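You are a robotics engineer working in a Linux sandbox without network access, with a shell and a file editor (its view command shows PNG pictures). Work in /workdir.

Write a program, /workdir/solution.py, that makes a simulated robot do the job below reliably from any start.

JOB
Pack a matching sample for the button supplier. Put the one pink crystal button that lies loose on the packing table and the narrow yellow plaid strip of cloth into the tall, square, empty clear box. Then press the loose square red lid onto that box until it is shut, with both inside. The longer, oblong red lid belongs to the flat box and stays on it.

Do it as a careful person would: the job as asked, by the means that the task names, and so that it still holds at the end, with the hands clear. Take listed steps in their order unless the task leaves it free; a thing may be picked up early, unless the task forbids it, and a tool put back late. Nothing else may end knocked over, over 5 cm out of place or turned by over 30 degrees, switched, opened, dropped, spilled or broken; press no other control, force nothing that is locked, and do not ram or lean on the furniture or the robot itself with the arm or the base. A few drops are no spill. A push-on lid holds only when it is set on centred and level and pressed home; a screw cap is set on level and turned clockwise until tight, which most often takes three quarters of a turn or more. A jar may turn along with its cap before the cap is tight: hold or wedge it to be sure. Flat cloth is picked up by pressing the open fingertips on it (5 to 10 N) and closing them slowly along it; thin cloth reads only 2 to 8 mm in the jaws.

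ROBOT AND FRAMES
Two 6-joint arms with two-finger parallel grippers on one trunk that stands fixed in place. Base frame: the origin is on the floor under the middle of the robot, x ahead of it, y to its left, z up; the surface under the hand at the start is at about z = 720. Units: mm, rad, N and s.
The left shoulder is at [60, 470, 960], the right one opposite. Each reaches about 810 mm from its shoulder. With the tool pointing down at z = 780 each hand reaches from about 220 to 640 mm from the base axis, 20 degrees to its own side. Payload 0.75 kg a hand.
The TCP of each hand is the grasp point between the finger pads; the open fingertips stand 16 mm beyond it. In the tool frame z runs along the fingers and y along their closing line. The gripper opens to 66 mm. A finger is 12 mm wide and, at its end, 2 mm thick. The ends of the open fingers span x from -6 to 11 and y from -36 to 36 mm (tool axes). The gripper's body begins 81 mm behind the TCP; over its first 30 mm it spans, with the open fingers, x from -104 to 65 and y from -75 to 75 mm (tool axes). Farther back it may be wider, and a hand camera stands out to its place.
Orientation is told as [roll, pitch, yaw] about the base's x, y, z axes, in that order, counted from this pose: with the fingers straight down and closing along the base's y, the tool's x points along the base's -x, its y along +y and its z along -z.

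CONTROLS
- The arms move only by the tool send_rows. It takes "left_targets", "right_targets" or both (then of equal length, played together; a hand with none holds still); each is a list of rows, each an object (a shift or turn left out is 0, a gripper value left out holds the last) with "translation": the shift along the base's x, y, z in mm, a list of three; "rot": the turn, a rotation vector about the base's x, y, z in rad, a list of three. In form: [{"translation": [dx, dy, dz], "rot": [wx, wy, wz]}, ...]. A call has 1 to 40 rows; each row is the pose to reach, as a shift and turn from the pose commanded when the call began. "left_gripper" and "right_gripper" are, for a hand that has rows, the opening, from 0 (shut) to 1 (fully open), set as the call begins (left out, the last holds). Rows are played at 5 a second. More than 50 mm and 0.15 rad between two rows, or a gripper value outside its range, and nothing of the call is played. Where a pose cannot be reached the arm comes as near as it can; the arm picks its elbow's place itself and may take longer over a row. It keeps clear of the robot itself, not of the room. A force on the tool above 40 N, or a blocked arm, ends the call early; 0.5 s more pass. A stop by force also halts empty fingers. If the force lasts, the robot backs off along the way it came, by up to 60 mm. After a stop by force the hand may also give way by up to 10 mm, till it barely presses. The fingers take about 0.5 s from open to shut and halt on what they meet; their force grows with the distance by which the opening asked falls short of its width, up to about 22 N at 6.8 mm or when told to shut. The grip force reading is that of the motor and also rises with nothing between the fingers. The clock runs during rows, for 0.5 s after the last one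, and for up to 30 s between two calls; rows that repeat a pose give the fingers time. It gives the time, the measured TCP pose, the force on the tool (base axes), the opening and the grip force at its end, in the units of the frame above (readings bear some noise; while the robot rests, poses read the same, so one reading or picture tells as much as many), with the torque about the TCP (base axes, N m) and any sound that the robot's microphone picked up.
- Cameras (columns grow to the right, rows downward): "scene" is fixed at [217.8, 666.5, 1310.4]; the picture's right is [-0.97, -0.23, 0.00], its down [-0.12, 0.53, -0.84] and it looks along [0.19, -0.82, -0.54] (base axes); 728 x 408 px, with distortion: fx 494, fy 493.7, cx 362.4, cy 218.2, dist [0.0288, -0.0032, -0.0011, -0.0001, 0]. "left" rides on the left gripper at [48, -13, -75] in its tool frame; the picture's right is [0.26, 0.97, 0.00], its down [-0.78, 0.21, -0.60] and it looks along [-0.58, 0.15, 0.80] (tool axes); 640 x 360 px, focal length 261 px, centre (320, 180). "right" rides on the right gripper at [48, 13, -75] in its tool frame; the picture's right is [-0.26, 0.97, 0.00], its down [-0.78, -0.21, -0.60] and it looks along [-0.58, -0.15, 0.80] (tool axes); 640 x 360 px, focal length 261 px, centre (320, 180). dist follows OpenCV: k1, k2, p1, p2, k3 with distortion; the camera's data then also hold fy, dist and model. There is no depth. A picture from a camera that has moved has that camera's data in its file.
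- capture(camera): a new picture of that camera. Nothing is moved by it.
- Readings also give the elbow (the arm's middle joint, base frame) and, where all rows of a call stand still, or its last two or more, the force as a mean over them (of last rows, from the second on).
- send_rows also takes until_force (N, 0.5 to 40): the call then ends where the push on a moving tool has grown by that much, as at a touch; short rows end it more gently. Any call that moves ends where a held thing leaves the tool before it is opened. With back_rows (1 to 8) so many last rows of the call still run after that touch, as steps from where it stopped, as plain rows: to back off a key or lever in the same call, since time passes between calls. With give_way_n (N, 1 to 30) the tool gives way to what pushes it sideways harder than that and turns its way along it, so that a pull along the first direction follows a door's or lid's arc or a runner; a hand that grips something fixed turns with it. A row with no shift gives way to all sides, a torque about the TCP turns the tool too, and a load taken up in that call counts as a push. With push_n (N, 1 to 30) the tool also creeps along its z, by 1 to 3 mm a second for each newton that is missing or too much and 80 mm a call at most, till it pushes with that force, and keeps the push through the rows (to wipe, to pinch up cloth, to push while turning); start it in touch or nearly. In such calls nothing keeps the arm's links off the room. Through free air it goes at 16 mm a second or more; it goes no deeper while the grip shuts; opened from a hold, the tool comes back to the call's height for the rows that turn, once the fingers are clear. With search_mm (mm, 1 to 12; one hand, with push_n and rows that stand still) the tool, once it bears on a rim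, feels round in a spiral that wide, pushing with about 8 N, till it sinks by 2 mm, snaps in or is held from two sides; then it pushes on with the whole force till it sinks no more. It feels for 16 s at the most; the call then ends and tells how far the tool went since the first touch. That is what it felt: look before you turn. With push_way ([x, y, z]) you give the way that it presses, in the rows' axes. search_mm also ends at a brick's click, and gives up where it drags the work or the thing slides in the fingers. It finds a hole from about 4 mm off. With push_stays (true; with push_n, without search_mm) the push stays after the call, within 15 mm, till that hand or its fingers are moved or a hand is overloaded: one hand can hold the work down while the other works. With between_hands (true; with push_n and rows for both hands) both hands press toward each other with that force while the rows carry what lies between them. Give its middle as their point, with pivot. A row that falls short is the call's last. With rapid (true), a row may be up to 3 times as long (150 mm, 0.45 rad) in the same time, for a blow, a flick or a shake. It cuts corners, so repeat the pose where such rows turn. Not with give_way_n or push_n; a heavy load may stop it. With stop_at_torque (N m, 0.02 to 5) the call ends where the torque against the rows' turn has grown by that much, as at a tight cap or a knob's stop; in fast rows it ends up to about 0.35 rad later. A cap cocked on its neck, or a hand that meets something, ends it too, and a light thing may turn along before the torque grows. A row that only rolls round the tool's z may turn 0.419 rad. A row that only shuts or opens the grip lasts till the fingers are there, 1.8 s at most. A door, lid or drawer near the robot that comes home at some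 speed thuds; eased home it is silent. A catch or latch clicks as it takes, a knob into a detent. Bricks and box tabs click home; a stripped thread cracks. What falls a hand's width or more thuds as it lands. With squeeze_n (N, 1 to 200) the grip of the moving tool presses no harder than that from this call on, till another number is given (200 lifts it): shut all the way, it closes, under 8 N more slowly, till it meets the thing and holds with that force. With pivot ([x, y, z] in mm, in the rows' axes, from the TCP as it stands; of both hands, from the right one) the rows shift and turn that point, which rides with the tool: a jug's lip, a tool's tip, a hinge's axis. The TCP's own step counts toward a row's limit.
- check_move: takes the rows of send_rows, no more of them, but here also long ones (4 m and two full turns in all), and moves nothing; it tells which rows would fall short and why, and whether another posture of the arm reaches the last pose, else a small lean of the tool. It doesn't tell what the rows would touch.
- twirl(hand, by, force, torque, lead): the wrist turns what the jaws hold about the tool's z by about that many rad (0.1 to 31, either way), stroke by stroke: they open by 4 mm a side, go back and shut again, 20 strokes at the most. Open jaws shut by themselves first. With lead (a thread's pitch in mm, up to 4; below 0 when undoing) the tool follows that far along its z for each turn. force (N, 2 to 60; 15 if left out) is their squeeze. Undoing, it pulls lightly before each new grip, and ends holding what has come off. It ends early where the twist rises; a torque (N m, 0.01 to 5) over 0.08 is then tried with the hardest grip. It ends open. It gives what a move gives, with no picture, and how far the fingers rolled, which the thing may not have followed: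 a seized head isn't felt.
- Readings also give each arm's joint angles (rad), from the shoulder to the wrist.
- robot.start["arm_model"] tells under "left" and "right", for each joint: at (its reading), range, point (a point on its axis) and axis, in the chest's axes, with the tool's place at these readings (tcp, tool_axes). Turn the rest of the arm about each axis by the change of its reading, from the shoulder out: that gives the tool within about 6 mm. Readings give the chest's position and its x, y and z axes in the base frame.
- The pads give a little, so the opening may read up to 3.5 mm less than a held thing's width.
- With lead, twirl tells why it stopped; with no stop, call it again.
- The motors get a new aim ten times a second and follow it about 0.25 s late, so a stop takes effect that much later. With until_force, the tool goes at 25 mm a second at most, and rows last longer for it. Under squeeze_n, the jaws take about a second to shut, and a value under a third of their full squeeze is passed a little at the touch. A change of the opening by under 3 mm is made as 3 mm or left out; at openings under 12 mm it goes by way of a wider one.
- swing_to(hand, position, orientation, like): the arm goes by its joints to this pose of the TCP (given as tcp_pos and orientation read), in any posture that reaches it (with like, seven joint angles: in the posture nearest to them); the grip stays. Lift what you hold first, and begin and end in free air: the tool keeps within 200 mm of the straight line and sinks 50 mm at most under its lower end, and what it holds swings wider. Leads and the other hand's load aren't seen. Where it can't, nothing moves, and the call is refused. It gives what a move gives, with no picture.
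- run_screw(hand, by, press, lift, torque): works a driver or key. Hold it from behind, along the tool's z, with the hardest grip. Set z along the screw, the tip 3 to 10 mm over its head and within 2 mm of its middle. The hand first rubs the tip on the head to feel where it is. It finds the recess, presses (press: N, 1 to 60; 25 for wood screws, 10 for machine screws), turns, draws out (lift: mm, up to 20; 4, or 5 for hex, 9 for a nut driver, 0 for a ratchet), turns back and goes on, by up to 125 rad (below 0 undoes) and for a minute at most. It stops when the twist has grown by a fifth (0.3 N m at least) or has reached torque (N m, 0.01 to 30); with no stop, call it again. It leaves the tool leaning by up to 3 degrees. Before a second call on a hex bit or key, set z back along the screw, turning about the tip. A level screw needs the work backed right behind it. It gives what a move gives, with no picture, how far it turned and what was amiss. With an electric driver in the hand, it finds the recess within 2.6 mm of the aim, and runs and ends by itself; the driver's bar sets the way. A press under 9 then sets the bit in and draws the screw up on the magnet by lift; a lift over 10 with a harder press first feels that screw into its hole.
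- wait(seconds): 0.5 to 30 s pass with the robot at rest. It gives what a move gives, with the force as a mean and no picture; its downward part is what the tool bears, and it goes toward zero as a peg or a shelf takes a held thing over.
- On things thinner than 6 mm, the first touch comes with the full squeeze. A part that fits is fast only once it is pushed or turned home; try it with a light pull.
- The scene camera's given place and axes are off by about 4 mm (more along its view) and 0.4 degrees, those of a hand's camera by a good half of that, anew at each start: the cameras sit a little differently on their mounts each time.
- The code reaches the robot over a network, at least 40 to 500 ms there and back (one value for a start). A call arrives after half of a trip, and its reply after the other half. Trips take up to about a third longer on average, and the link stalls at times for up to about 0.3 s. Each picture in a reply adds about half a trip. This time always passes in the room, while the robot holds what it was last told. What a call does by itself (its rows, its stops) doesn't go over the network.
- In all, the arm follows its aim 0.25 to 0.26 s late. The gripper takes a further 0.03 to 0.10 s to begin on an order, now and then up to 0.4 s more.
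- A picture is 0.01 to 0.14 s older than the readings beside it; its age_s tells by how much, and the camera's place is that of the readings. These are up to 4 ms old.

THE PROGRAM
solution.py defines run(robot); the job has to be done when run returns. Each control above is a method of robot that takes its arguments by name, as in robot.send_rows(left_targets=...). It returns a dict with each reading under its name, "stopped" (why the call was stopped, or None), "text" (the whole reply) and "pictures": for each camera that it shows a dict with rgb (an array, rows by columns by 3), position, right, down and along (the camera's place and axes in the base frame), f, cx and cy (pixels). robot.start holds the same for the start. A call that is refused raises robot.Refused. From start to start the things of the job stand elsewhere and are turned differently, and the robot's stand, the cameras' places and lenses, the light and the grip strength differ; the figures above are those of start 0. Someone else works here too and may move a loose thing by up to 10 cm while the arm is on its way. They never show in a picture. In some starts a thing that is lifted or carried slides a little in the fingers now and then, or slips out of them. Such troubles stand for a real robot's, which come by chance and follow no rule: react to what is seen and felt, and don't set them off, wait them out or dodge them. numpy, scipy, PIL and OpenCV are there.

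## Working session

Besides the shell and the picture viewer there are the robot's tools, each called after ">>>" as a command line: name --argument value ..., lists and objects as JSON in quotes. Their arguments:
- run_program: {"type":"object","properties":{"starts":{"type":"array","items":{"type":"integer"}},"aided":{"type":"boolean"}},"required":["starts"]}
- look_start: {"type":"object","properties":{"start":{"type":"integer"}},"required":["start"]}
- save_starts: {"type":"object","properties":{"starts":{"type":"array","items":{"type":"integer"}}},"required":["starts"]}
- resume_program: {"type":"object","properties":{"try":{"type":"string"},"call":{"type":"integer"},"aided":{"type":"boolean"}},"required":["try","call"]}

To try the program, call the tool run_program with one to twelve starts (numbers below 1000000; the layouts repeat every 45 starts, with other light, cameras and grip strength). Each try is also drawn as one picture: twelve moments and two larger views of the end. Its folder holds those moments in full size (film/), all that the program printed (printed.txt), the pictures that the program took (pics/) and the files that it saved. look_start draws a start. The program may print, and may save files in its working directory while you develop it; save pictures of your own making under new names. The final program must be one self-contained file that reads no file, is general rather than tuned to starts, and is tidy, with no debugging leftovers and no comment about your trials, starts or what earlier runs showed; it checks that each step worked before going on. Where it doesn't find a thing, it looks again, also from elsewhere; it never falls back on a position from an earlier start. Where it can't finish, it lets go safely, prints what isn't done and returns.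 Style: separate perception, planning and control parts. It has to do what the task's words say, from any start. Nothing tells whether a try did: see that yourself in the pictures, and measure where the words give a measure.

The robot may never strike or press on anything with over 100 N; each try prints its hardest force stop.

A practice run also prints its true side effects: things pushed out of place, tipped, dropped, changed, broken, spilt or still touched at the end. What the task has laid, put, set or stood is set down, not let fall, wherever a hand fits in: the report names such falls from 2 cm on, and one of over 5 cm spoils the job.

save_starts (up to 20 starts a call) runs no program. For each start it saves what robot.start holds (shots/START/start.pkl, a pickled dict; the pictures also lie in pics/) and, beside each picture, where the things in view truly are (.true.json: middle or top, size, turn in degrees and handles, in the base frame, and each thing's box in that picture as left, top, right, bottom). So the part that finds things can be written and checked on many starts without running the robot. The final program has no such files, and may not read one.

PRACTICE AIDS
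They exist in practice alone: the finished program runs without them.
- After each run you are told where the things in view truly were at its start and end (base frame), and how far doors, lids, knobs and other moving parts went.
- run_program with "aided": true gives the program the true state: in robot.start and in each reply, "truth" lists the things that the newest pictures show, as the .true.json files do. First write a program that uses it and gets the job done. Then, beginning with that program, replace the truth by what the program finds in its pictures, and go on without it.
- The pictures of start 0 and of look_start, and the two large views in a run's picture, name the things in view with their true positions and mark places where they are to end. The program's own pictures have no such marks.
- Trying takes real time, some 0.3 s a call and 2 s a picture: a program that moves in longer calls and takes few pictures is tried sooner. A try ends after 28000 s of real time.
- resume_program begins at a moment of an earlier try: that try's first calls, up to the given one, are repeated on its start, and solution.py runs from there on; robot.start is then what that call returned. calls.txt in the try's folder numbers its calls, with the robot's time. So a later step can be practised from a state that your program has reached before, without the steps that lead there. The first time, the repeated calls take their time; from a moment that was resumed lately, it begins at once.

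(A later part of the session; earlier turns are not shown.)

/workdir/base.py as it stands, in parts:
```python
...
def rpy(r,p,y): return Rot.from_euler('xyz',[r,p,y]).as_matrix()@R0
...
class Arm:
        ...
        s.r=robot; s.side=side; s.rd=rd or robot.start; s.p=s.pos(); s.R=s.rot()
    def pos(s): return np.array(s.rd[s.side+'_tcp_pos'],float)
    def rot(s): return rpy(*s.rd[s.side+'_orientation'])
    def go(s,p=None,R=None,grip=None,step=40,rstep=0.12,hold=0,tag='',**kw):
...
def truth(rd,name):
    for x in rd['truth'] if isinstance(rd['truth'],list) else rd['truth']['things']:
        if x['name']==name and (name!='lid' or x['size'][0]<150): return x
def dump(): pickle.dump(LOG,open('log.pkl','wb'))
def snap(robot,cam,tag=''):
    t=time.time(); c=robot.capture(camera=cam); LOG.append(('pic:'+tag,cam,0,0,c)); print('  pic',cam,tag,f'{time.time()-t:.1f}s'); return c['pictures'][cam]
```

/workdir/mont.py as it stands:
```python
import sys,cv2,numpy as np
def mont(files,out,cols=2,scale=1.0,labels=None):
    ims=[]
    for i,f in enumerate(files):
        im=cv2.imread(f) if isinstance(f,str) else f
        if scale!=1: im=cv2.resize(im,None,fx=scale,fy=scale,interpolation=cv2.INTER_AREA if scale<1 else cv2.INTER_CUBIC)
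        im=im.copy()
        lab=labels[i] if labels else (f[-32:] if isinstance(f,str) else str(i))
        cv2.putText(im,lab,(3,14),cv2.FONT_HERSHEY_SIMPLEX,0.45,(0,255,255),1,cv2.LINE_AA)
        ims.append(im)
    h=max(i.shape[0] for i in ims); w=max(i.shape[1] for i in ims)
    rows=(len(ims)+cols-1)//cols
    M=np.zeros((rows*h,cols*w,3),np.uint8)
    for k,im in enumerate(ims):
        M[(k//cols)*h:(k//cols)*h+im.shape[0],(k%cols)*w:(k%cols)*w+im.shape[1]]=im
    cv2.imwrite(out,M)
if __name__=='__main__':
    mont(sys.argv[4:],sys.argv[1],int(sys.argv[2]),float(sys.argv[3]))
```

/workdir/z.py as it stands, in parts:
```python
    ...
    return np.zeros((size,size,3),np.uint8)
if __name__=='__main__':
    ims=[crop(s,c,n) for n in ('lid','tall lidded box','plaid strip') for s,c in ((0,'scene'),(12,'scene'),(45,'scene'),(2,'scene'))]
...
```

>>> run_program --starts '[0]' --aided true

```text
start 0: the program ran to its end; ended at 21 s after 20 calls; force stops 0; side effects: lidded tub is still touched; picture: runs/006_start0/film.png
truly, at the start (base frame, mm): crystal button middle [258.0, 178.0, 723.0], turned 93.0 degrees; tall lidded box middle [517.0, 62.0, 766.0], turned 139.0 degrees; plaid strip middle [476.0, 247.0, 721.0], its own corners [[433.0, 273.0, 721.0], [466.0, 204.0, 724.0], [501.0, 218.0, 721.0], [495.0, 254.0, 721.0]], 100% lying open; lid middle [447.0, -130.0, 791.0], turned -90.0 degrees; lid middle [490.0, -120.0, 779.0], turned 0.0 degrees; flat button box middle [490.0, -120.0, 750.0], turned 0.0 degrees; square tub middle [640.0, -280.0, 754.0], turned -90.0 degrees
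truly, at the end (base frame, mm): crystal button middle [258.0, 178.0, 723.0], turned 93.0 degrees; tall lidded box middle [539.0, 64.0, 766.0], turned 143.0 degrees; plaid strip middle [476.0, 247.0, 721.0], its own corners [[433.0, 273.0, 721.0], [466.0, 204.0, 724.0], [501.0, 218.0, 721.0], [495.0, 254.0, 721.0]], 100% lying open; lid middle [447.0, -130.0, 791.0], turned -90.0 degrees; lid middle [490.0, -120.0, 779.0], turned 0.0 degrees; flat button box middle [490.0, -120.0, 750.0], turned 0.0 degrees; lilac crystal button middle [614.0, 211.0, 723.0], turned 26.0 degrees; lilac crystal button middle [603.0, 237.0, 723.0], turned -6.0 degrees; lilac crystal button middle [616.0, 230.0, 723.0], turned 4.0 degrees; lilac crystal button middle [628.0, 218.0, 723.0], turned 86.0 degrees; lilac crystal button middle [617.0, 246.0, 723.0], turned -76.0 degrees; small zip bag middle [634.0, 237.0, 724.0], its own corners [[582.0, 246.0, 725.0], [606.0, 192.0, 725.0], [687.0, 227.0, 722.0], [662.0, 282.0, 721.0]], 100% lying open; lilac crystal button middle [645.0, 225.0, 723.0], turned -28.0 degrees; lilac crystal button middle [636.0, 237.0, 723.0], turned -86.0 degrees; lilac crystal button middle [631.0, 251.0, 723.0], turned -36.0 degrees; square tub middle [640.0, -280.0, 754.0], turned -90.0 degrees
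over right t=1.6 cmd=[ 417. -130.  921.] err=[-3.7 -2.6  1.7] rerr=[ 0.1  0.2 -0. ] F=[-13.8, -13.0, -1.7] op=66.1 ff=0.0 stop=None pics=[] 0.5s
  pic right  0.4s
near right t=3.0 cmd=[ 417. -130.  851.] err=[-0.3  0.1  6.9] rerr=[ 0.8 -0.5  0. ] F=[3.3, 4.6, 4.5] op=66.1 ff=0.1 stop=None pics=[] 0.4s
  pic right  0.3s
low right t=4.6 cmd=[ 337. -130.  801.] err=[-2.1 -5.  -7.9] rerr=[-0.7  0.7  0.1] F=[12.1, 13.2, -4.8] op=66.1 ff=0.2 stop=None pics=[] 0.5s
  pic right  0.3s
side right t=7.0 cmd=[ 327. -130.  766.] err=[1.  1.4 6.6] rerr=[ 0.7 -0.2  0.7] F=[2.1, 4.7, 3.3] op=66.1 ff=0.1 stop=None pics=[] 0.9s
  pic right  0.5s
up right t=9.5 cmd=[ 327. -130.  911.] err=[-3.9 -2.8 -7.1] rerr=[-0.7  0.6  0.1] F=[-5.0, -5.0, -7.2] op=0.0 ff=17.1 stop=None pics=[] 0.9s
  pic right  0.3s
aside right t=11.7 cmd=[ 330. -330. 1000.] err=[2.  2.2 1. ] rerr=[ 0.3  0.2 -0.2] F=[12.8, 7.4, 1.8] op=66.1 ff=0.0 stop=None pics=[] 0.8s
overbox left t=14.1 cmd=[457.  92. 916.] err=[-5.3  2.3  0.6] rerr=[ 0.1  0.2 -0.1] F=[-17.1, 16.8, -2.2] op=66.1 ff=0.0 stop=None pics=[] 0.9s
  pic left  0.5s
overbox2 left t=15.5 cmd=[457.  92. 866.] err=[-3.1  1.2  4.3] rerr=[-0.4 -0.2 -0. ] F=[0.9, 0.2, 5.0] op=0.0 ff=17.2 stop=None pics=[] 0.5s
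  pic left  0.3s
tab left t=18.7 cmd=[407.  30. 891.] err=[-2.8  2.7 -0.1] rerr=[0.1 1.4 0.2] F=[-19.8, 17.5, -0.7] op=66.1 ff=0.0 stop=None pics=[] 1.0s
  pic left  0.4s
tab left t=20.3 cmd=[407.   0. 791.] err=[-3.7  4.   3.6] rerr=[-0.1  0.9  0.4] F=[-22.0, 19.1, 6.4] op=65.8 ff=0.1 stop=None pics=[] 0.6s
  pic left  0.4s
  pic scene  0.5s
```

```bash
cd /workdir; ls runs/006_start0/pics/*.png; python3 mont.py v/a.png 2 1.2 $(ls runs/006_start0/pics/*.png | sed -n '4,9p');  python3 mont.py v/b.png 2 1.2 $(ls runs/006_start0/pics/*.png | sed -n '10,13p')
```

```text
runs/006_start0/pics/000_left.png
runs/006_start0/pics/000_right.png
runs/006_start0/pics/000_scene.png
runs/006_start0/pics/002_right.png
runs/006_start0/pics/004_right.png
runs/006_start0/pics/006_right.png
runs/006_start0/pics/009_right.png
runs/006_start0/pics/011_right.png
runs/006_start0/pics/015_left.png
runs/006_start0/pics/017_left.png
runs/006_start0/pics/019_left.png
runs/006_start0/pics/022_left.png
runs/006_start0/pics/023_scene.png
```

View /workdir/v/a.png

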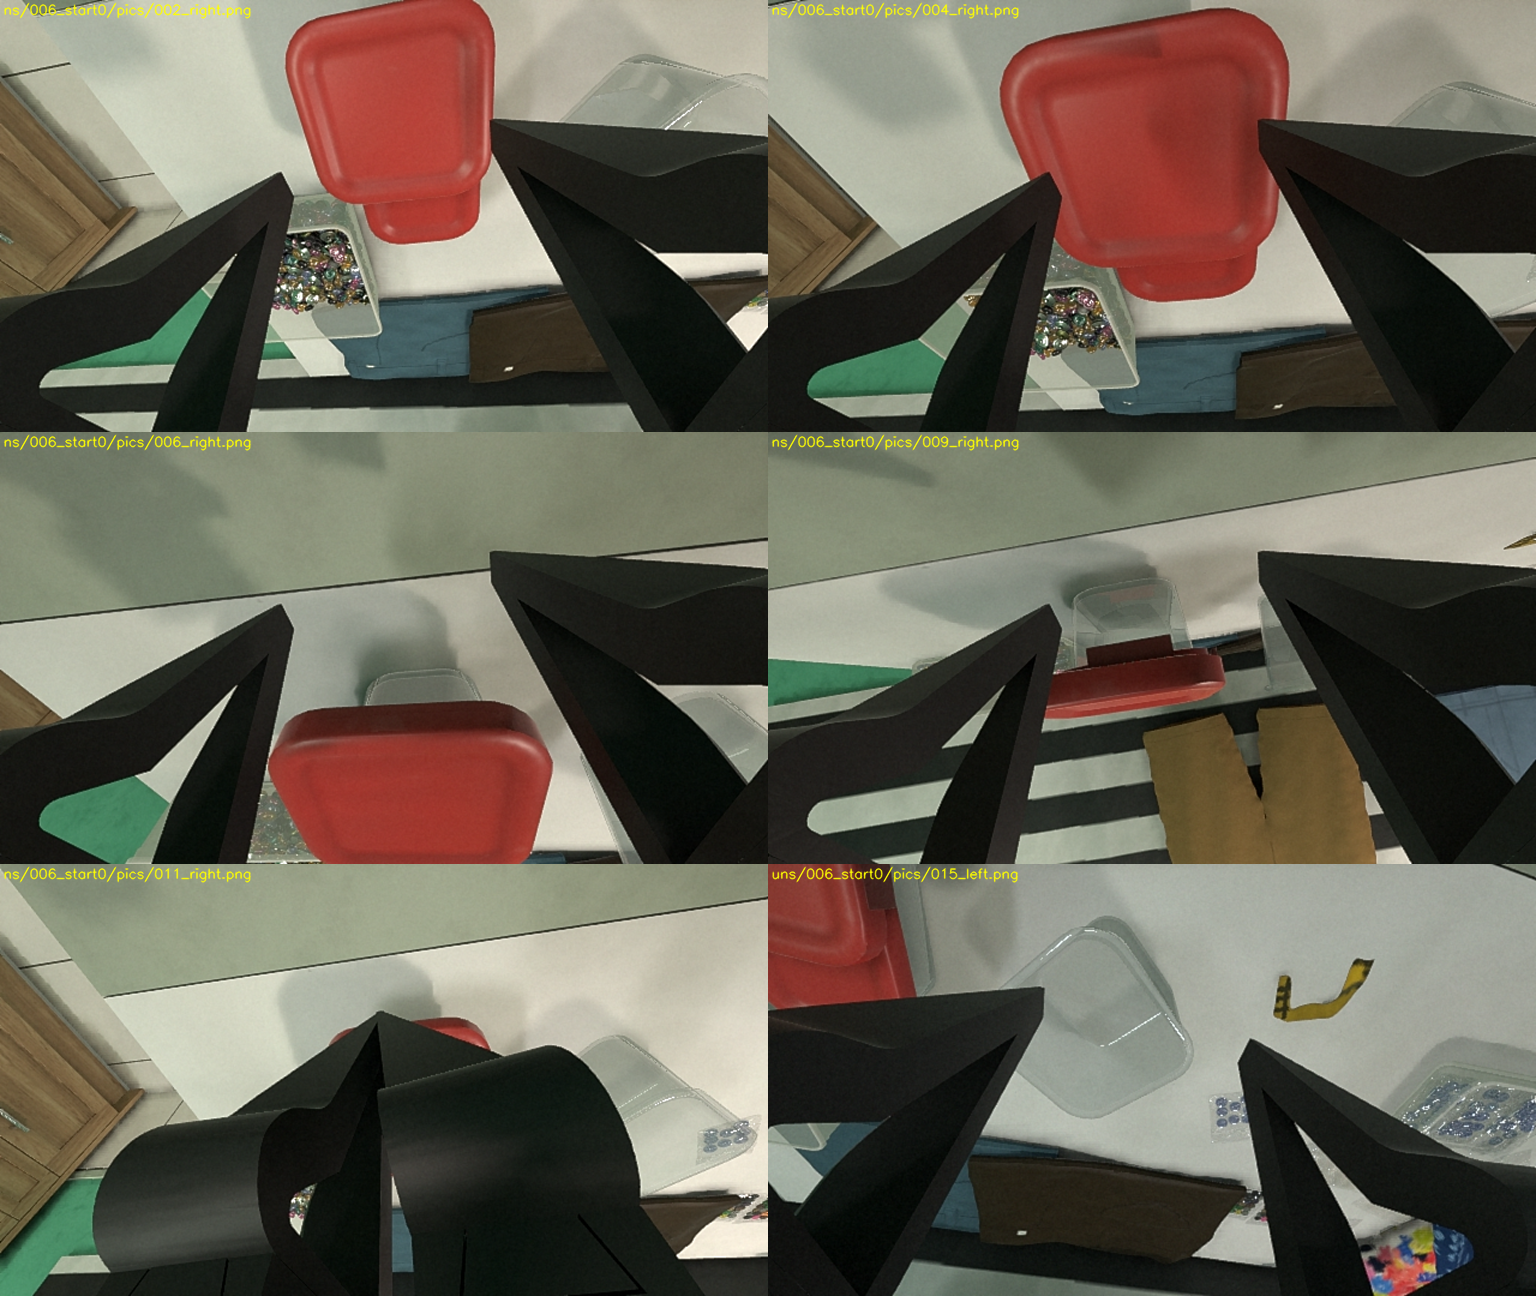

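View /workdir/v/b.png

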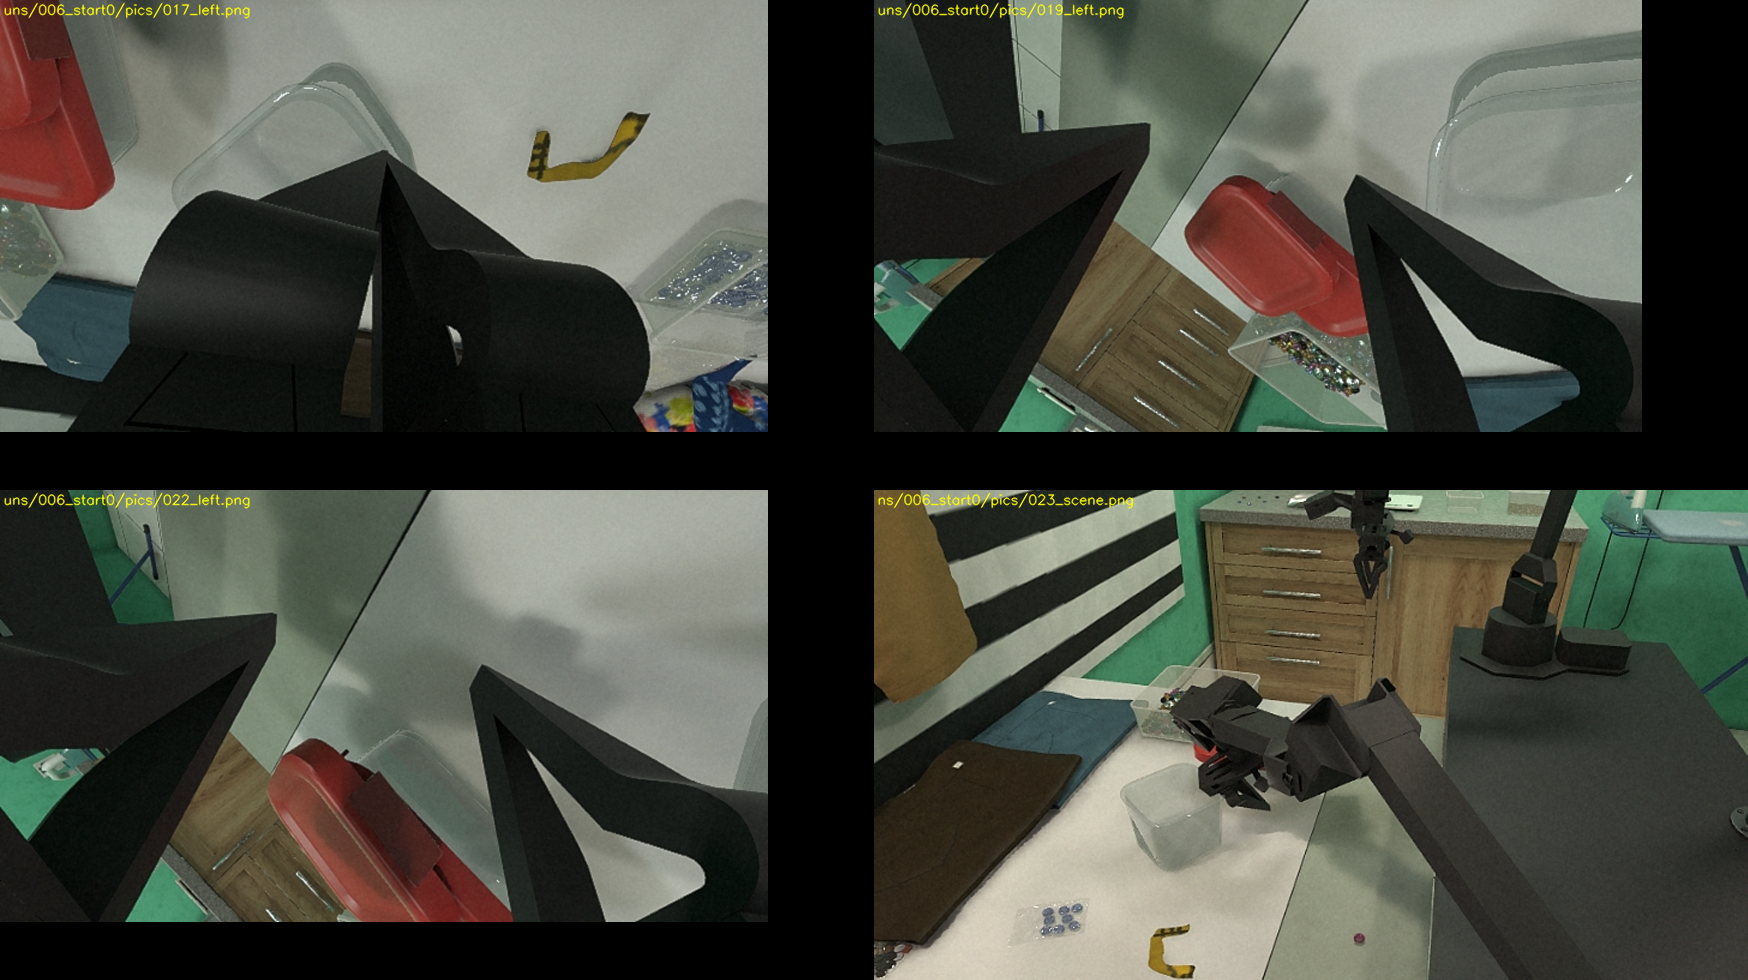

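```bash
cd /workdir; cat >> base.py <<'E'
SH={'left':np.array([60,470,960.]),'right':np.array([60,-470,960.])}
def leaned(side,p,yaw,lean):
    d=np.array(p,float)-SH[side]; az=np.arctan2(d[1],d[0])
    ax=np.array([np.sin(az),-np.cos(az),0])
    return Rot.from_rotvec(ax*lean).as_matrix()@rpy(0,0,yaw)
def reach(side,p,R): return np.linalg.norm(np.array(p)-200*R[:,2]-SH[side])
def auto(side,p,yaw,lim=575,lean=0):
    while reach(side,p,leaned(side,p,yaw,lean))>lim and lean<1.2: lean+=0.02
    return leaned(side,p,yaw,lean)
E
cat > e2.py <<'E'
def run(robot):
    L=Arm(robot,'left'); R=Arm(robot,'right')
    lid=np.array(truth(robot.start,'lid')['centre']); box=np.array(truth(robot.start,'tall lidded box')['centre'])
    rng=np.random.default_rng(1)
    import io,contextlib
    try:
      with contextlib.redirect_stdout(io.StringIO()):
        L.go([280,400,1000],rpy(0,0,0)); R.go([280,-400,1000],rpy(0,0,0)); snap(robot,'scene')
        for A,s in((R,-1),(L,1)):
            for k in range(26):
                tgt=(lid if s<0 else box)*[1,1,0]+[0,0,790]
                if s<0 and k%2: tgt=(lid+box)/2
                if s>0 and k%2: tgt=(lid+box)/2
                yaw=rng.uniform(-0.5,1.2) if s<0 else rng.uniform(-1.2,0.4)
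                z=rng.uniform(880,1020); d=rng.uniform(20,60)+(z-800)*0.25
                p=np.array([tgt[0]-d*np.cos(yaw),tgt[1]-d*np.sin(yaw),z])
                Rr=auto(A.side,p,yaw,lean=rng.uniform(-0.15,0.3))
                lean=np.arccos(-Rr[2,2])
                p[:2]-=Rr[:2,2]*(z-790)*0.8; p[0]=max(p[0],260)
                Rr=auto(A.side,p,yaw,lean=lean*0.6 if k%3 else 0)
                A.go(p,Rr,hold=2,tag='cal'); snap(robot,A.side)
            A.go([280,400*s,1000],rpy(0,0,0))
    finally: dump()
E
cat base.py e2.py > solution.py
```

```text
(no output)
```

>>> run_program --starts '[13,18,19]' --aided true

```text
start 13: the program ran to its end; ended at 138 s after 109 calls; force stops 0; side effects: none; picture: runs/007_start13/film.png
truly, at the start (base frame, mm): crystal button middle [287.0, 88.0, 723.0], turned -108.0 degrees; tall lidded box middle [440.0, 90.0, 766.0], turned 15.0 degrees; plaid strip middle [426.0, 247.0, 721.0], its own corners [[383.0, 273.0, 721.0], [416.0, 204.0, 724.0], [451.0, 218.0, 721.0], [445.0, 254.0, 721.0]], 100% lying open; lid middle [397.0, -130.0, 791.0], turned -90.0 degrees; lid middle [440.0, -120.0, 779.0], turned 0.0 degrees; flat button box middle [440.0, -120.0, 750.0], turned 0.0 degrees; square tub middle [590.0, -280.0, 754.0], turned -90.0 degrees
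truly, at the end (base frame, mm): crystal button middle [287.0, 88.0, 723.0], turned -108.0 degrees; tall lidded box middle [440.0, 90.0, 766.0], turned 15.0 degrees; plaid strip middle [426.0, 247.0, 721.0], its own corners [[383.0, 273.0, 721.0], [416.0, 204.0, 724.0], [451.0, 218.0, 721.0], [445.0, 254.0, 721.0]], 100% lying open; lilac crystal button middle [475.0, 434.0, 728.0], turned 84.0 degrees; lilac crystal button middle [474.0, 449.0, 728.0], turned 55.0 degrees; lilac crystal button middle [484.0, 424.0, 729.0], turned 42.0 degrees; lilac crystal button middle [489.0, 437.0, 729.0], turned -66.0 degrees; crystal button middle [473.0, 484.0, 727.0], turned -24.0 degrees; lilac crystal button middle [488.0, 450.0, 730.0], turned 84.0 degrees; lilac crystal button middle [498.0, 426.0, 732.0], turned -13.0 degrees; narrow zip bag of seven lilac buttons middle [504.0, 438.0, 735.0], its own corners [[457.0, 461.0, 730.0], [460.0, 409.0, 729.0], [553.0, 414.0, 738.0], [549.0, 467.0, 739.0]], 100% lying open; crystal button middle [474.0, 499.0, 727.0], turned -37.0 degrees; lilac crystal button middle [501.0, 445.0, 732.0], turned -43.0 degrees; crystal button middle [491.0, 484.0, 727.0], turned 5.0 degrees; lilac crystal button middle [501.0, 480.0, 733.0], turned -53.0 degrees; lilac crystal button middle [507.0, 432.0, 727.0], turned -59.0 degrees

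start 18: the program ran to its end; ended at 152 s after 109 calls; force stops 0; side effects: none; picture: runs/007_start18/film.png
truly, at the start (base frame, mm): crystal button middle [294.0, 8.0, 723.0], turned -136.0 degrees; tall lidded box middle [429.0, -23.0, 766.0], turned 42.0 degrees; plaid strip middle [426.0, 197.0, 721.0], its own corners [[383.0, 223.0, 721.0], [416.0, 154.0, 724.0], [451.0, 168.0, 721.0], [445.0, 204.0, 721.0]], 100% lying open; lid middle [397.0, -180.0, 791.0], turned -90.0 degrees; lid middle [440.0, -170.0, 779.0], turned 0.0 degrees; flat button box middle [440.0, -170.0, 750.0], turned 0.0 degrees
truly, at the end (base frame, mm): crystal button middle [294.0, 8.0, 723.0], turned -136.0 degrees; tall lidded box middle [429.0, -23.0, 766.0], turned 42.0 degrees; plaid strip middle [426.0, 197.0, 721.0], its own corners [[383.0, 223.0, 721.0], [416.0, 154.0, 724.0], [451.0, 168.0, 721.0], [445.0, 204.0, 721.0]], 100% lying open; lid middle [397.0, -180.0, 791.0], turned -90.0 degrees; lilac crystal button middle [474.0, 399.0, 728.0], turned 55.0 degrees; lilac crystal button middle [475.0, 384.0, 728.0], turned 84.0 degrees; crystal button middle [473.0, 434.0, 727.0], turned -24.0 degrees; crystal button middle [474.0, 449.0, 727.0], turned -37.0 degrees; lilac crystal button middle [484.0, 374.0, 729.0], turned 42.0 degrees; lilac crystal button middle [488.0, 400.0, 730.0], turned 84.0 degrees; lilac crystal button middle [489.0, 387.0, 729.0], turned -66.0 degrees; lilac crystal button middle [472.0, 484.0, 728.0], turned -72.0 degrees; lilac crystal button middle [498.0, 376.0, 732.0], turned -13.0 degrees; crystal button middle [491.0, 434.0, 727.0], turned 5.0 degrees; narrow zip bag of seven lilac buttons middle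 [504.0, 388.0, 735.0], its own corners [[457.0, 411.0, 730.0], [460.0, 359.0, 729.0], [553.0, 364.0, 738.0], [549.0, 417.0, 739.0]], 100% lying open; crystal button middle [488.0, 451.0, 727.0], turned -80.0 degrees

start 19: the program ran to its end; ended at 155 s after 109 calls; force stops 0; side effects: none; picture: runs/007_start19/film.png
truly, at the start (base frame, mm): crystal button middle [388.0, 203.0, 723.0], turned -54.0 degrees; tall lidded box middle [415.0, 79.0, 766.0], turned 100.0 degrees; plaid strip middle [426.0, 247.0, 721.0], its own corners [[383.0, 273.0, 721.0], [416.0, 204.0, 724.0], [451.0, 218.0, 721.0], [445.0, 254.0, 721.0]], 100% lying open; lid middle [397.0, -130.0, 791.0], turned -90.0 degrees; lid middle [440.0, -120.0, 779.0], turned 0.0 degrees; flat button box middle [440.0, -120.0, 750.0], turned 0.0 degrees; square tub middle [590.0, -280.0, 754.0], turned -90.0 degrees
truly, at the end (base frame, mm): crystal button middle [388.0, 203.0, 723.0], turned -54.0 degrees; tall lidded box middle [415.0, 79.0, 766.0], turned 100.0 degrees; plaid strip middle [426.0, 247.0, 721.0], its own corners [[383.0, 273.0, 721.0], [416.0, 204.0, 724.0], [451.0, 218.0, 721.0], [445.0, 254.0, 721.0]], 100% lying open; lilac crystal button middle [475.0, 434.0, 728.0], turned 84.0 degrees; lilac crystal button middle [474.0, 449.0, 728.0], turned 55.0 degrees; lilac crystal button middle [484.0, 424.0, 729.0], turned 42.0 degrees; crystal button middle [473.0, 484.0, 727.0], turned -24.0 degrees; lilac crystal button middle [489.0, 437.0, 729.0], turned -66.0 degrees; lilac crystal button middle [488.0, 450.0, 730.0], turned 84.0 degrees; lilac crystal button middle [498.0, 426.0, 732.0], turned -13.0 degrees; crystal button middle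 [474.0, 499.0, 727.0], turned -37.0 degrees; narrow zip bag of seven lilac buttons middle [504.0, 438.0, 735.0], its own corners [[457.0, 461.0, 730.0], [460.0, 409.0, 729.0], [553.0, 414.0, 738.0], [549.0, 467.0, 739.0]], 100% lying open; lilac crystal button middle [501.0, 445.0, 732.0], turned -43.0 degrees; crystal button middle [491.0, 484.0, 727.0], turned 5.0 degrees; lilac crystal button middle [501.0, 480.0, 733.0], turned -53.0 degrees; lilac crystal button middle [507.0, 432.0, 727.0], turned -59.0 degrees
```

```bash
cd /workdir; python3 - <<'E'
import pickle,cv2,numpy as np
from mont import mont
L=pickle.load(open('runs/007_start13/log.pkl','rb'))
P=[(e[1],e[4]['pictures'][e[1]]['rgb'][...,::-1]) for e in L if e[0].startswith('pic')]
mont([np.ascontiguousarray(p[1]) for p in P[1::3]][:16],'v/a.png',4,0.6)
im=np.ascontiguousarray(P[27][1]); 
ims=[cv2.resize(np.clip((np.ascontiguousarray(P[k][1]).astype(float)-100)*2.2,0,255).astype(np.uint8)[:240,100:500],None,fx=2,fy=2,interpolation=cv2.INTER_CUBIC) for k in (27,29,31,33)]
mont(ims,'v/b.png',2)
E
```

```text
(no output)
```

View /workdir/v/a.png

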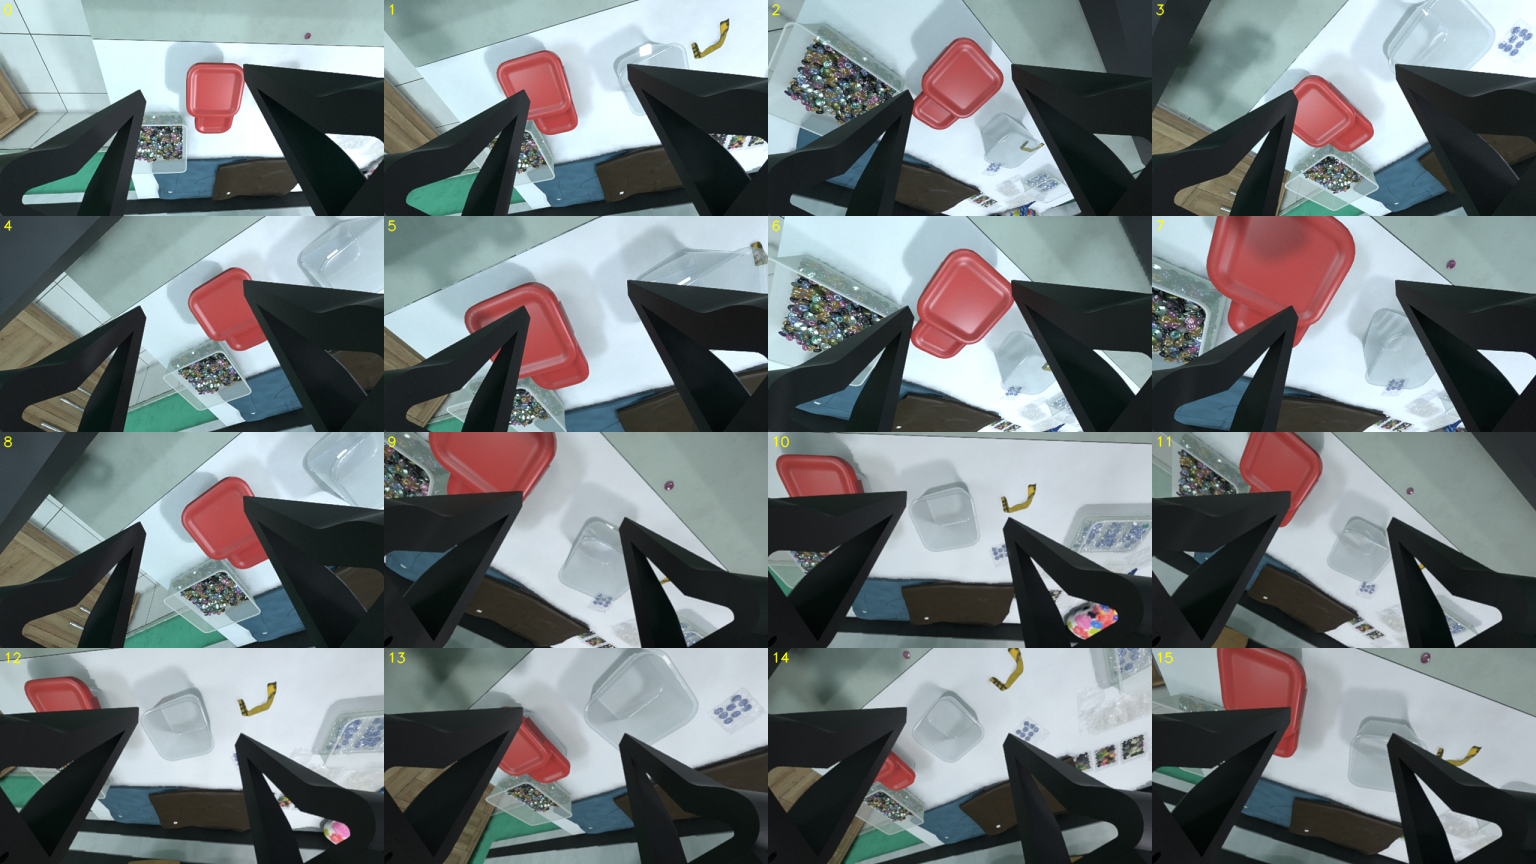

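View /workdir/v/b.png

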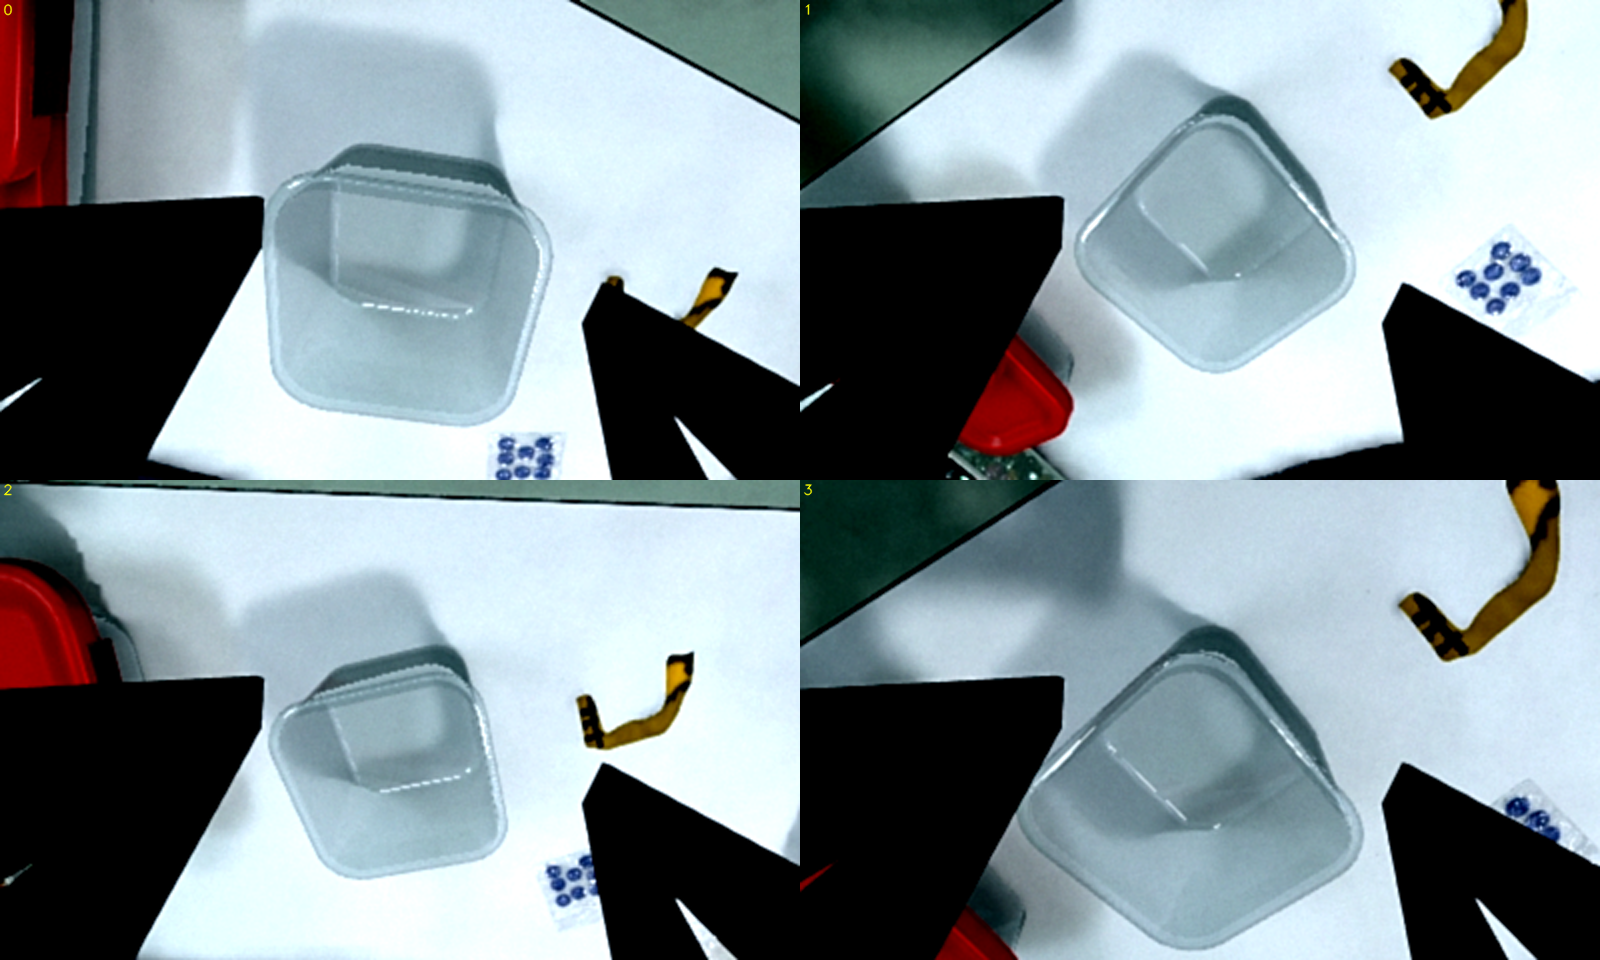

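```bash
cd /workdir; cat > geo.py <<'E'
import numpy as np, cv2, pickle
from scipy.spatial.transform import Rotation as Rot
from scipy.optimize import least_squares
R0=np.diag([-1.,1,-1])
def rpy(r,p,y): return Rot.from_euler('xyz',[r,p,y]).as_matrix()@R0
def rv(w): return cv2.Rodrigues(np.asarray(w,float))[0]
def lg(R): return Rot.from_matrix(R).as_rotvec()
def T(R=np.eye(3),p=(0,0,0)):
    M=np.eye(4); M[:3,:3]=R; M[:3,3]=p; return M
def inv(M): return T(M[:3,:3].T,-M[:3,:3].T@M[:3,3])
def ap(M,P): return P@M[:3,:3].T+M[:3,3]
def dT(x): return T(rv(x[3:6]),x[:3])
class Cam:
    def __init__(s,p):
        A=np.array([p['right'],p['down'],p['along']],float).T
        u,_,v=np.linalg.svd(A); s.T=T(u@v,p['position'])
        s.f=np.array([p['f'],p.get('fy',p['f'])]); s.c=np.array([p['cx'],p['cy']]); s.d=p.get('dist'); s.rgb=p['rgb']
    def pc(s,Q):
        x=Q[:,:2]/np.maximum(Q[:,2:],1.)
        if s.d is not None:
            k1,k2,p1,p2,k3=s.d; r=np.minimum((x**2).sum(1),2)[:,None]; a,b=x[:,0],x[:,1]
            x=x*(1+k1*r+k2*r*r+k3*r**3)+np.c_[2*p1*a*b+p2*(r[:,0]+2*a*a),p1*(r[:,0]+2*b*b)+2*p2*a*b]
        return x*s.f+s.c-0.5
    def pr(s,P,Tc=None): return s.pc(ap(inv(s.T if Tc is None else Tc),np.atleast_2d(P)))
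    def ray(s,uv,Tc=None):
        x=(np.atleast_2d(uv)+0.5-s.c)/s.f
        if s.d is not None: x=cv2.undistortPoints(x[:,None].astype(float),np.eye(3),np.array(s.d,float))[:,0]
        return np.c_[x,np.ones(len(x))]@(s.T if Tc is None else Tc)[:3,:3].T
    def plane(s,uv,z,Tc=None):
        Tc=s.T if Tc is None else Tc; d=s.ray(uv,Tc); return Tc[:3,3]+d*((z-Tc[2,3])/d[:,2:])
def ring(a,b,r,z,n=7):
    t=np.linspace(0,np.pi/2,n); o=[]
    for k,(sx,sy) in enumerate(((1,1),(-1,1),(-1,-1),(1,-1))):
        u=t+k*np.pi/2; o.append(np.c_[sx*(a-r)+r*np.cos(u),sy*(b-r)+r*np.sin(u),np.full(n,z)])
    return np.vstack(o)
def outline(cam,M,V,step=4):
    """M: object->camera. returns (i,j,t,uv,n)"""
    Q=ap(M,V); ok=np.flatnonzero(Q[:,2]>10); uv=cam.pc(Q[ok])
    h=cv2.convexHull(uv.astype(np.float32),returnPoints=False)[:,0]
    i=ok[h]; j=np.roll(i,-1); a=uv[h]; b=np.roll(a,-1,0); L=np.linalg.norm(b-a,axis=1); c=np.r_[0,np.cumsum(L)]
    s=np.arange(0,c[-1],max(step,c[-1]/400)); k=np.searchsorted(c,s,'right')-1; t=(s-c[k])/L[k]
    zi,zj=Q[i[k],2],Q[j[k],2]; t=t*zi/(t*zi+(1-t)*zj)
    d=(b-a)[k]/L[k,None]; n=np.c_[d[:,1],-d[:,0]]
    P=V[i[k]]*(1-t[:,None])+V[j[k]]*t[:,None]; p=cam.pc(ap(M,P))
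    if ((p-uv.mean(0))*n).sum()<0: n=-n
    return i[k],j[k],t,p,n
def prof(img,p,n,ts):
    X=(p[:,None]+n[:,None]*ts[None,:,None]).astype(np.float32)
    return cv2.remap(img,X[...,0],X[...,1],cv2.INTER_LINEAR,borderMode=cv2.BORDER_CONSTANT,borderValue=float('nan'))
def edges(img,bad,p,n,rng,thr):
    ts=np.arange(-rng-2,rng+2.01,0.5); v=prof(img,p,n,ts); b=prof(bad,p,n,ts)
    g=v[:,:-4]-v[:,4:]; bb=cv2.dilate(np.nan_to_num(b,nan=1),np.ones((1,7)))[:,2:-2]>0.3
    g=np.nan_to_num(g); g[bb]=0
    w=np.exp(-0.5*(ts[2:-2]/(rng*1.0))**2)
    k=np.argmax((g*w)[:,1:-1],1)+1; r=np.arange(len(p)); a,m,c=g[r,k-1],g[r,k],g[r,k+1]
    ok=(m>thr)&(a>0)&(c>0)&(m>=a)&(m>=c)
    off=ts[2:-2][k]+0.5*np.clip(0.5*(a-c)/np.minimum(a-2*m+c,-1e-6),-1,1)
    return ok,p+n*off[:,None],m
def lidV(a,b,r,e=3,h=17,tap=0):
    o=[ring(a,b,r,-h/2)]
    for u in (0,0.5,1.0,1.57): 
        d=tap+e*(1-np.cos(u)); o.append(ring(a-d,b-d,r-d,h/2-e+e*np.sin(u)))
    return np.vstack(o)
def boxV(a,r,ab,rb,zt=93,fl=2):
    return np.vstack([ring(a,a,r,zt),ring(a,a,r,zt-fl),ring(ab,ab,rb,1.5)])
def thing(tr,name,big=False):
    for x in tr:
        if x['name']==name and (name!='lid' or (x['size'][0]>150)==big): return x
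E
cat > cal.py <<'E'
from geo import *
import sys,json
def load(run):
    L=pickle.load(open(run+'/log.pkl','rb')); out=[]; last={}
    for e in L:
        if e[0].startswith('pic'):
            c=Cam(e[4]['pictures'][e[1]]); c.side=e[1]; c.rd=last.get(e[1]); c.truth=e[4].get('truth'); out.append(c)
        else: last[e[1]]=e[4]
    return out
def feats(c):
    f=cv2.GaussianBlur(c.rgb.astype(np.float32),(0,0),0.7); R,G,B=f[...,0],f[...,1],f[...,2]
    c.red=R-G; c.yel=(R+G)/2-B; c.lum=(R+G+B)/3
    c.bad=((f.max(2)<50)).astype(np.float32); c.no=np.zeros_like(c.bad)
def world(tr,w):
    lid=thing(tr,'lid')['centre']; fl=thing(tr,'lid',True)['centre']; b=thing(tr,'tall lidded box')
    return dict(lid=T(rv([w[0],w[1]-0.122,w[2]]),np.array(lid)+w[3:6]),flat=T(np.eye(3),np.array(fl,float)+[0,0,0.5]),
      box=T(rv([0,0,np.radians(b['yaw'])+w[6]]),[b['centre'][0]+w[7],b['centre'][1]+w[8],720]),btn=T(p=np.array(thing(tr,'crystal button')['centre'],float)+[w[9],w[10],0]))
def shapes(s):
    return dict(lid=lidV(s[0],s[0],s[1],s[2],s[9],s[3]),flat=lidV(85+s[0]-62.5,49+s[0]-62.5,s[4],s[2],s[9],s[3]),box=boxV(s[5],s[6],s[7],s[8],s[10]),btn=np.vstack([ring(7,7,7,-1.5),ring(7,7,7,0),ring(4,4,4,2)]))
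S0=np.array([62.5,25,3,0,22,58.5,22,47,15,17,93.])
def measure(c,Tc,W,V,rng,names):
    obs=[]; hull={}
    for nm in ('lid','flat'):
        hull[nm]=cv2.convexHull(c.pr(ap(W[nm],V[nm]),Tc).astype(np.float32))
    for nm in names:
        M=inv(Tc)@W[nm]
        if ap(M,V[nm])[:,2].min()<15: continue
        i,j,t,p,n=outline(c,M,V[nm],1.5 if nm=='btn' else 4)
        keep=(p[:,0]>-rng)&(p[:,0]<c.rgb.shape[1]+rng)&(p[:,1]>-rng)&(p[:,1]<c.rgb.shape[0]+rng)
        for o in hull:
            if o!=nm: keep&=np.array([cv2.pointPolygonTest(hull[o],(float(a),float(b)),True)<-3 for a,b in p])
        if keep.sum()<3: continue
        i,j,t,p,n=[v[keep] for v in (i,j,t,p,n)]
        ok,m,g=edges(-c.lum,c.bad,p,n,rng,5) if nm=='box' else edges(c.red,c.bad,p,n,rng,20 if nm!='btn' else 10)
        obs.append((nm,i[ok],j[ok],t[ok],m[ok],n[ok]))
    return obs
def resid(c,Tc,W,V,obs):
    r=[np.zeros(0)]
    for nm,i,j,t,m,n in obs:
        if len(i): r.append(((c.pr(ap(W[nm],V[nm][i]*(1-t[:,None])+V[nm][j]*t[:,None]),Tc)-m)*n).sum(1))
    return np.concatenate(r)
def fitone(c,W,V,x,sched):
    for rng,names,sp in sched:
        obs=measure(c,c.T@dT(x),W,V,rng,names); x0=x.copy()
        f=lambda x: np.r_[resid(c,c.T@dT(x),W,V,obs),x[:3]/sp,x[3:]/0.1]
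        x=least_squares(f,x,loss='soft_l1' if rng>4 else 'cauchy',f_scale=max(rng/8,0.5),x_scale=[1,1,1,.005,.005,.005]).x
    r=resid(c,c.T@dT(x),W,V,obs)
    return x,obs,r
def draw(c,Tc,W,V,obs=()):
    im=np.ascontiguousarray(c.rgb[...,::-1]).copy()
    for nm in V:
        M=inv(Tc)@W[nm]
        if ap(M,V[nm])[:,2].min()<15: continue
        for q in outline(c,M,V[nm])[3]: cv2.circle(im,(int(round(q[0])),int(round(q[1]))),0,(255,0,0),-1)
    for o in obs:
        for q in o[4]: cv2.circle(im,(int(round(q[0])),int(round(q[1]))),0,(0,255,0),-1)
    return im
if __name__=='__main__':
    from mont import mont
    np.set_printoptions(suppress=True,precision=1,linewidth=160)
    run=sys.argv[1]; C=load(run); tr=C[0].truth; W=world(tr,np.zeros(11)); V=shapes(S0); ims=[]
    for c in C[1:]:
        feats(c); A=('lid','flat'); B=A+('box','btn')
        x,obs,r=fitone(c,W,V,np.zeros(6),[(35,A,.3),(25,A,.3),(15,A,.5),(10,B,1),(6,B,3),(4,B,10),(3,B,10),(2,B,10)])
        c.x=x; c.obs=obs
        Tt=T(rpy(*c.rd[c.side+'_orientation']),c.rd[c.side+'_tcp_pos']); Tn=c.T@dT(x)@inv(c.T)@Tt
        print(c.side[0],Tt[:3,3],'dp',Tn[:3,3]-Tt[:3,3],'dR',np.degrees(lg(Tn[:3,:3]@Tt[:3,:3].T)),'tool',np.degrees(lg(Tt[:3,:3].T@Tn[:3,:3])),[len(o[1]) for o in obs],'%.2f'%np.median(abs(r)))
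        ims.append(draw(c,c.T@dT(x),W,V,obs))
    mont(ims[::9],'v/a.png',2,1.2)
    pickle.dump([(c.x,c.obs) for c in C[1:]],open(run+'/fit.pkl','wb'))
E
python3 cal.py runs/007_start13 | sed -n '1~2p'
```

```text
Traceback (most recent call last):
  File "/workdir/cal.py", line 61, in <module>
    run=sys.argv[1]; C=load(run); tr=C[0].truth; W=world(tr,np.zeros(11)); V=shapes(S0); ims=[]
                                                   ~~~~~^^^^^^^^^^^^^^^^^
  File "/workdir/cal.py", line 15, in world
    lid=thing(tr,'lid')['centre']; fl=thing(tr,'lid',True)['centre']; b=thing(tr,'tall lidded box')
                                      ~~~~~~~~~~~~~~~~~~~~^^^^^^^^^^
TypeError: 'NoneType' object is not subscriptable
```

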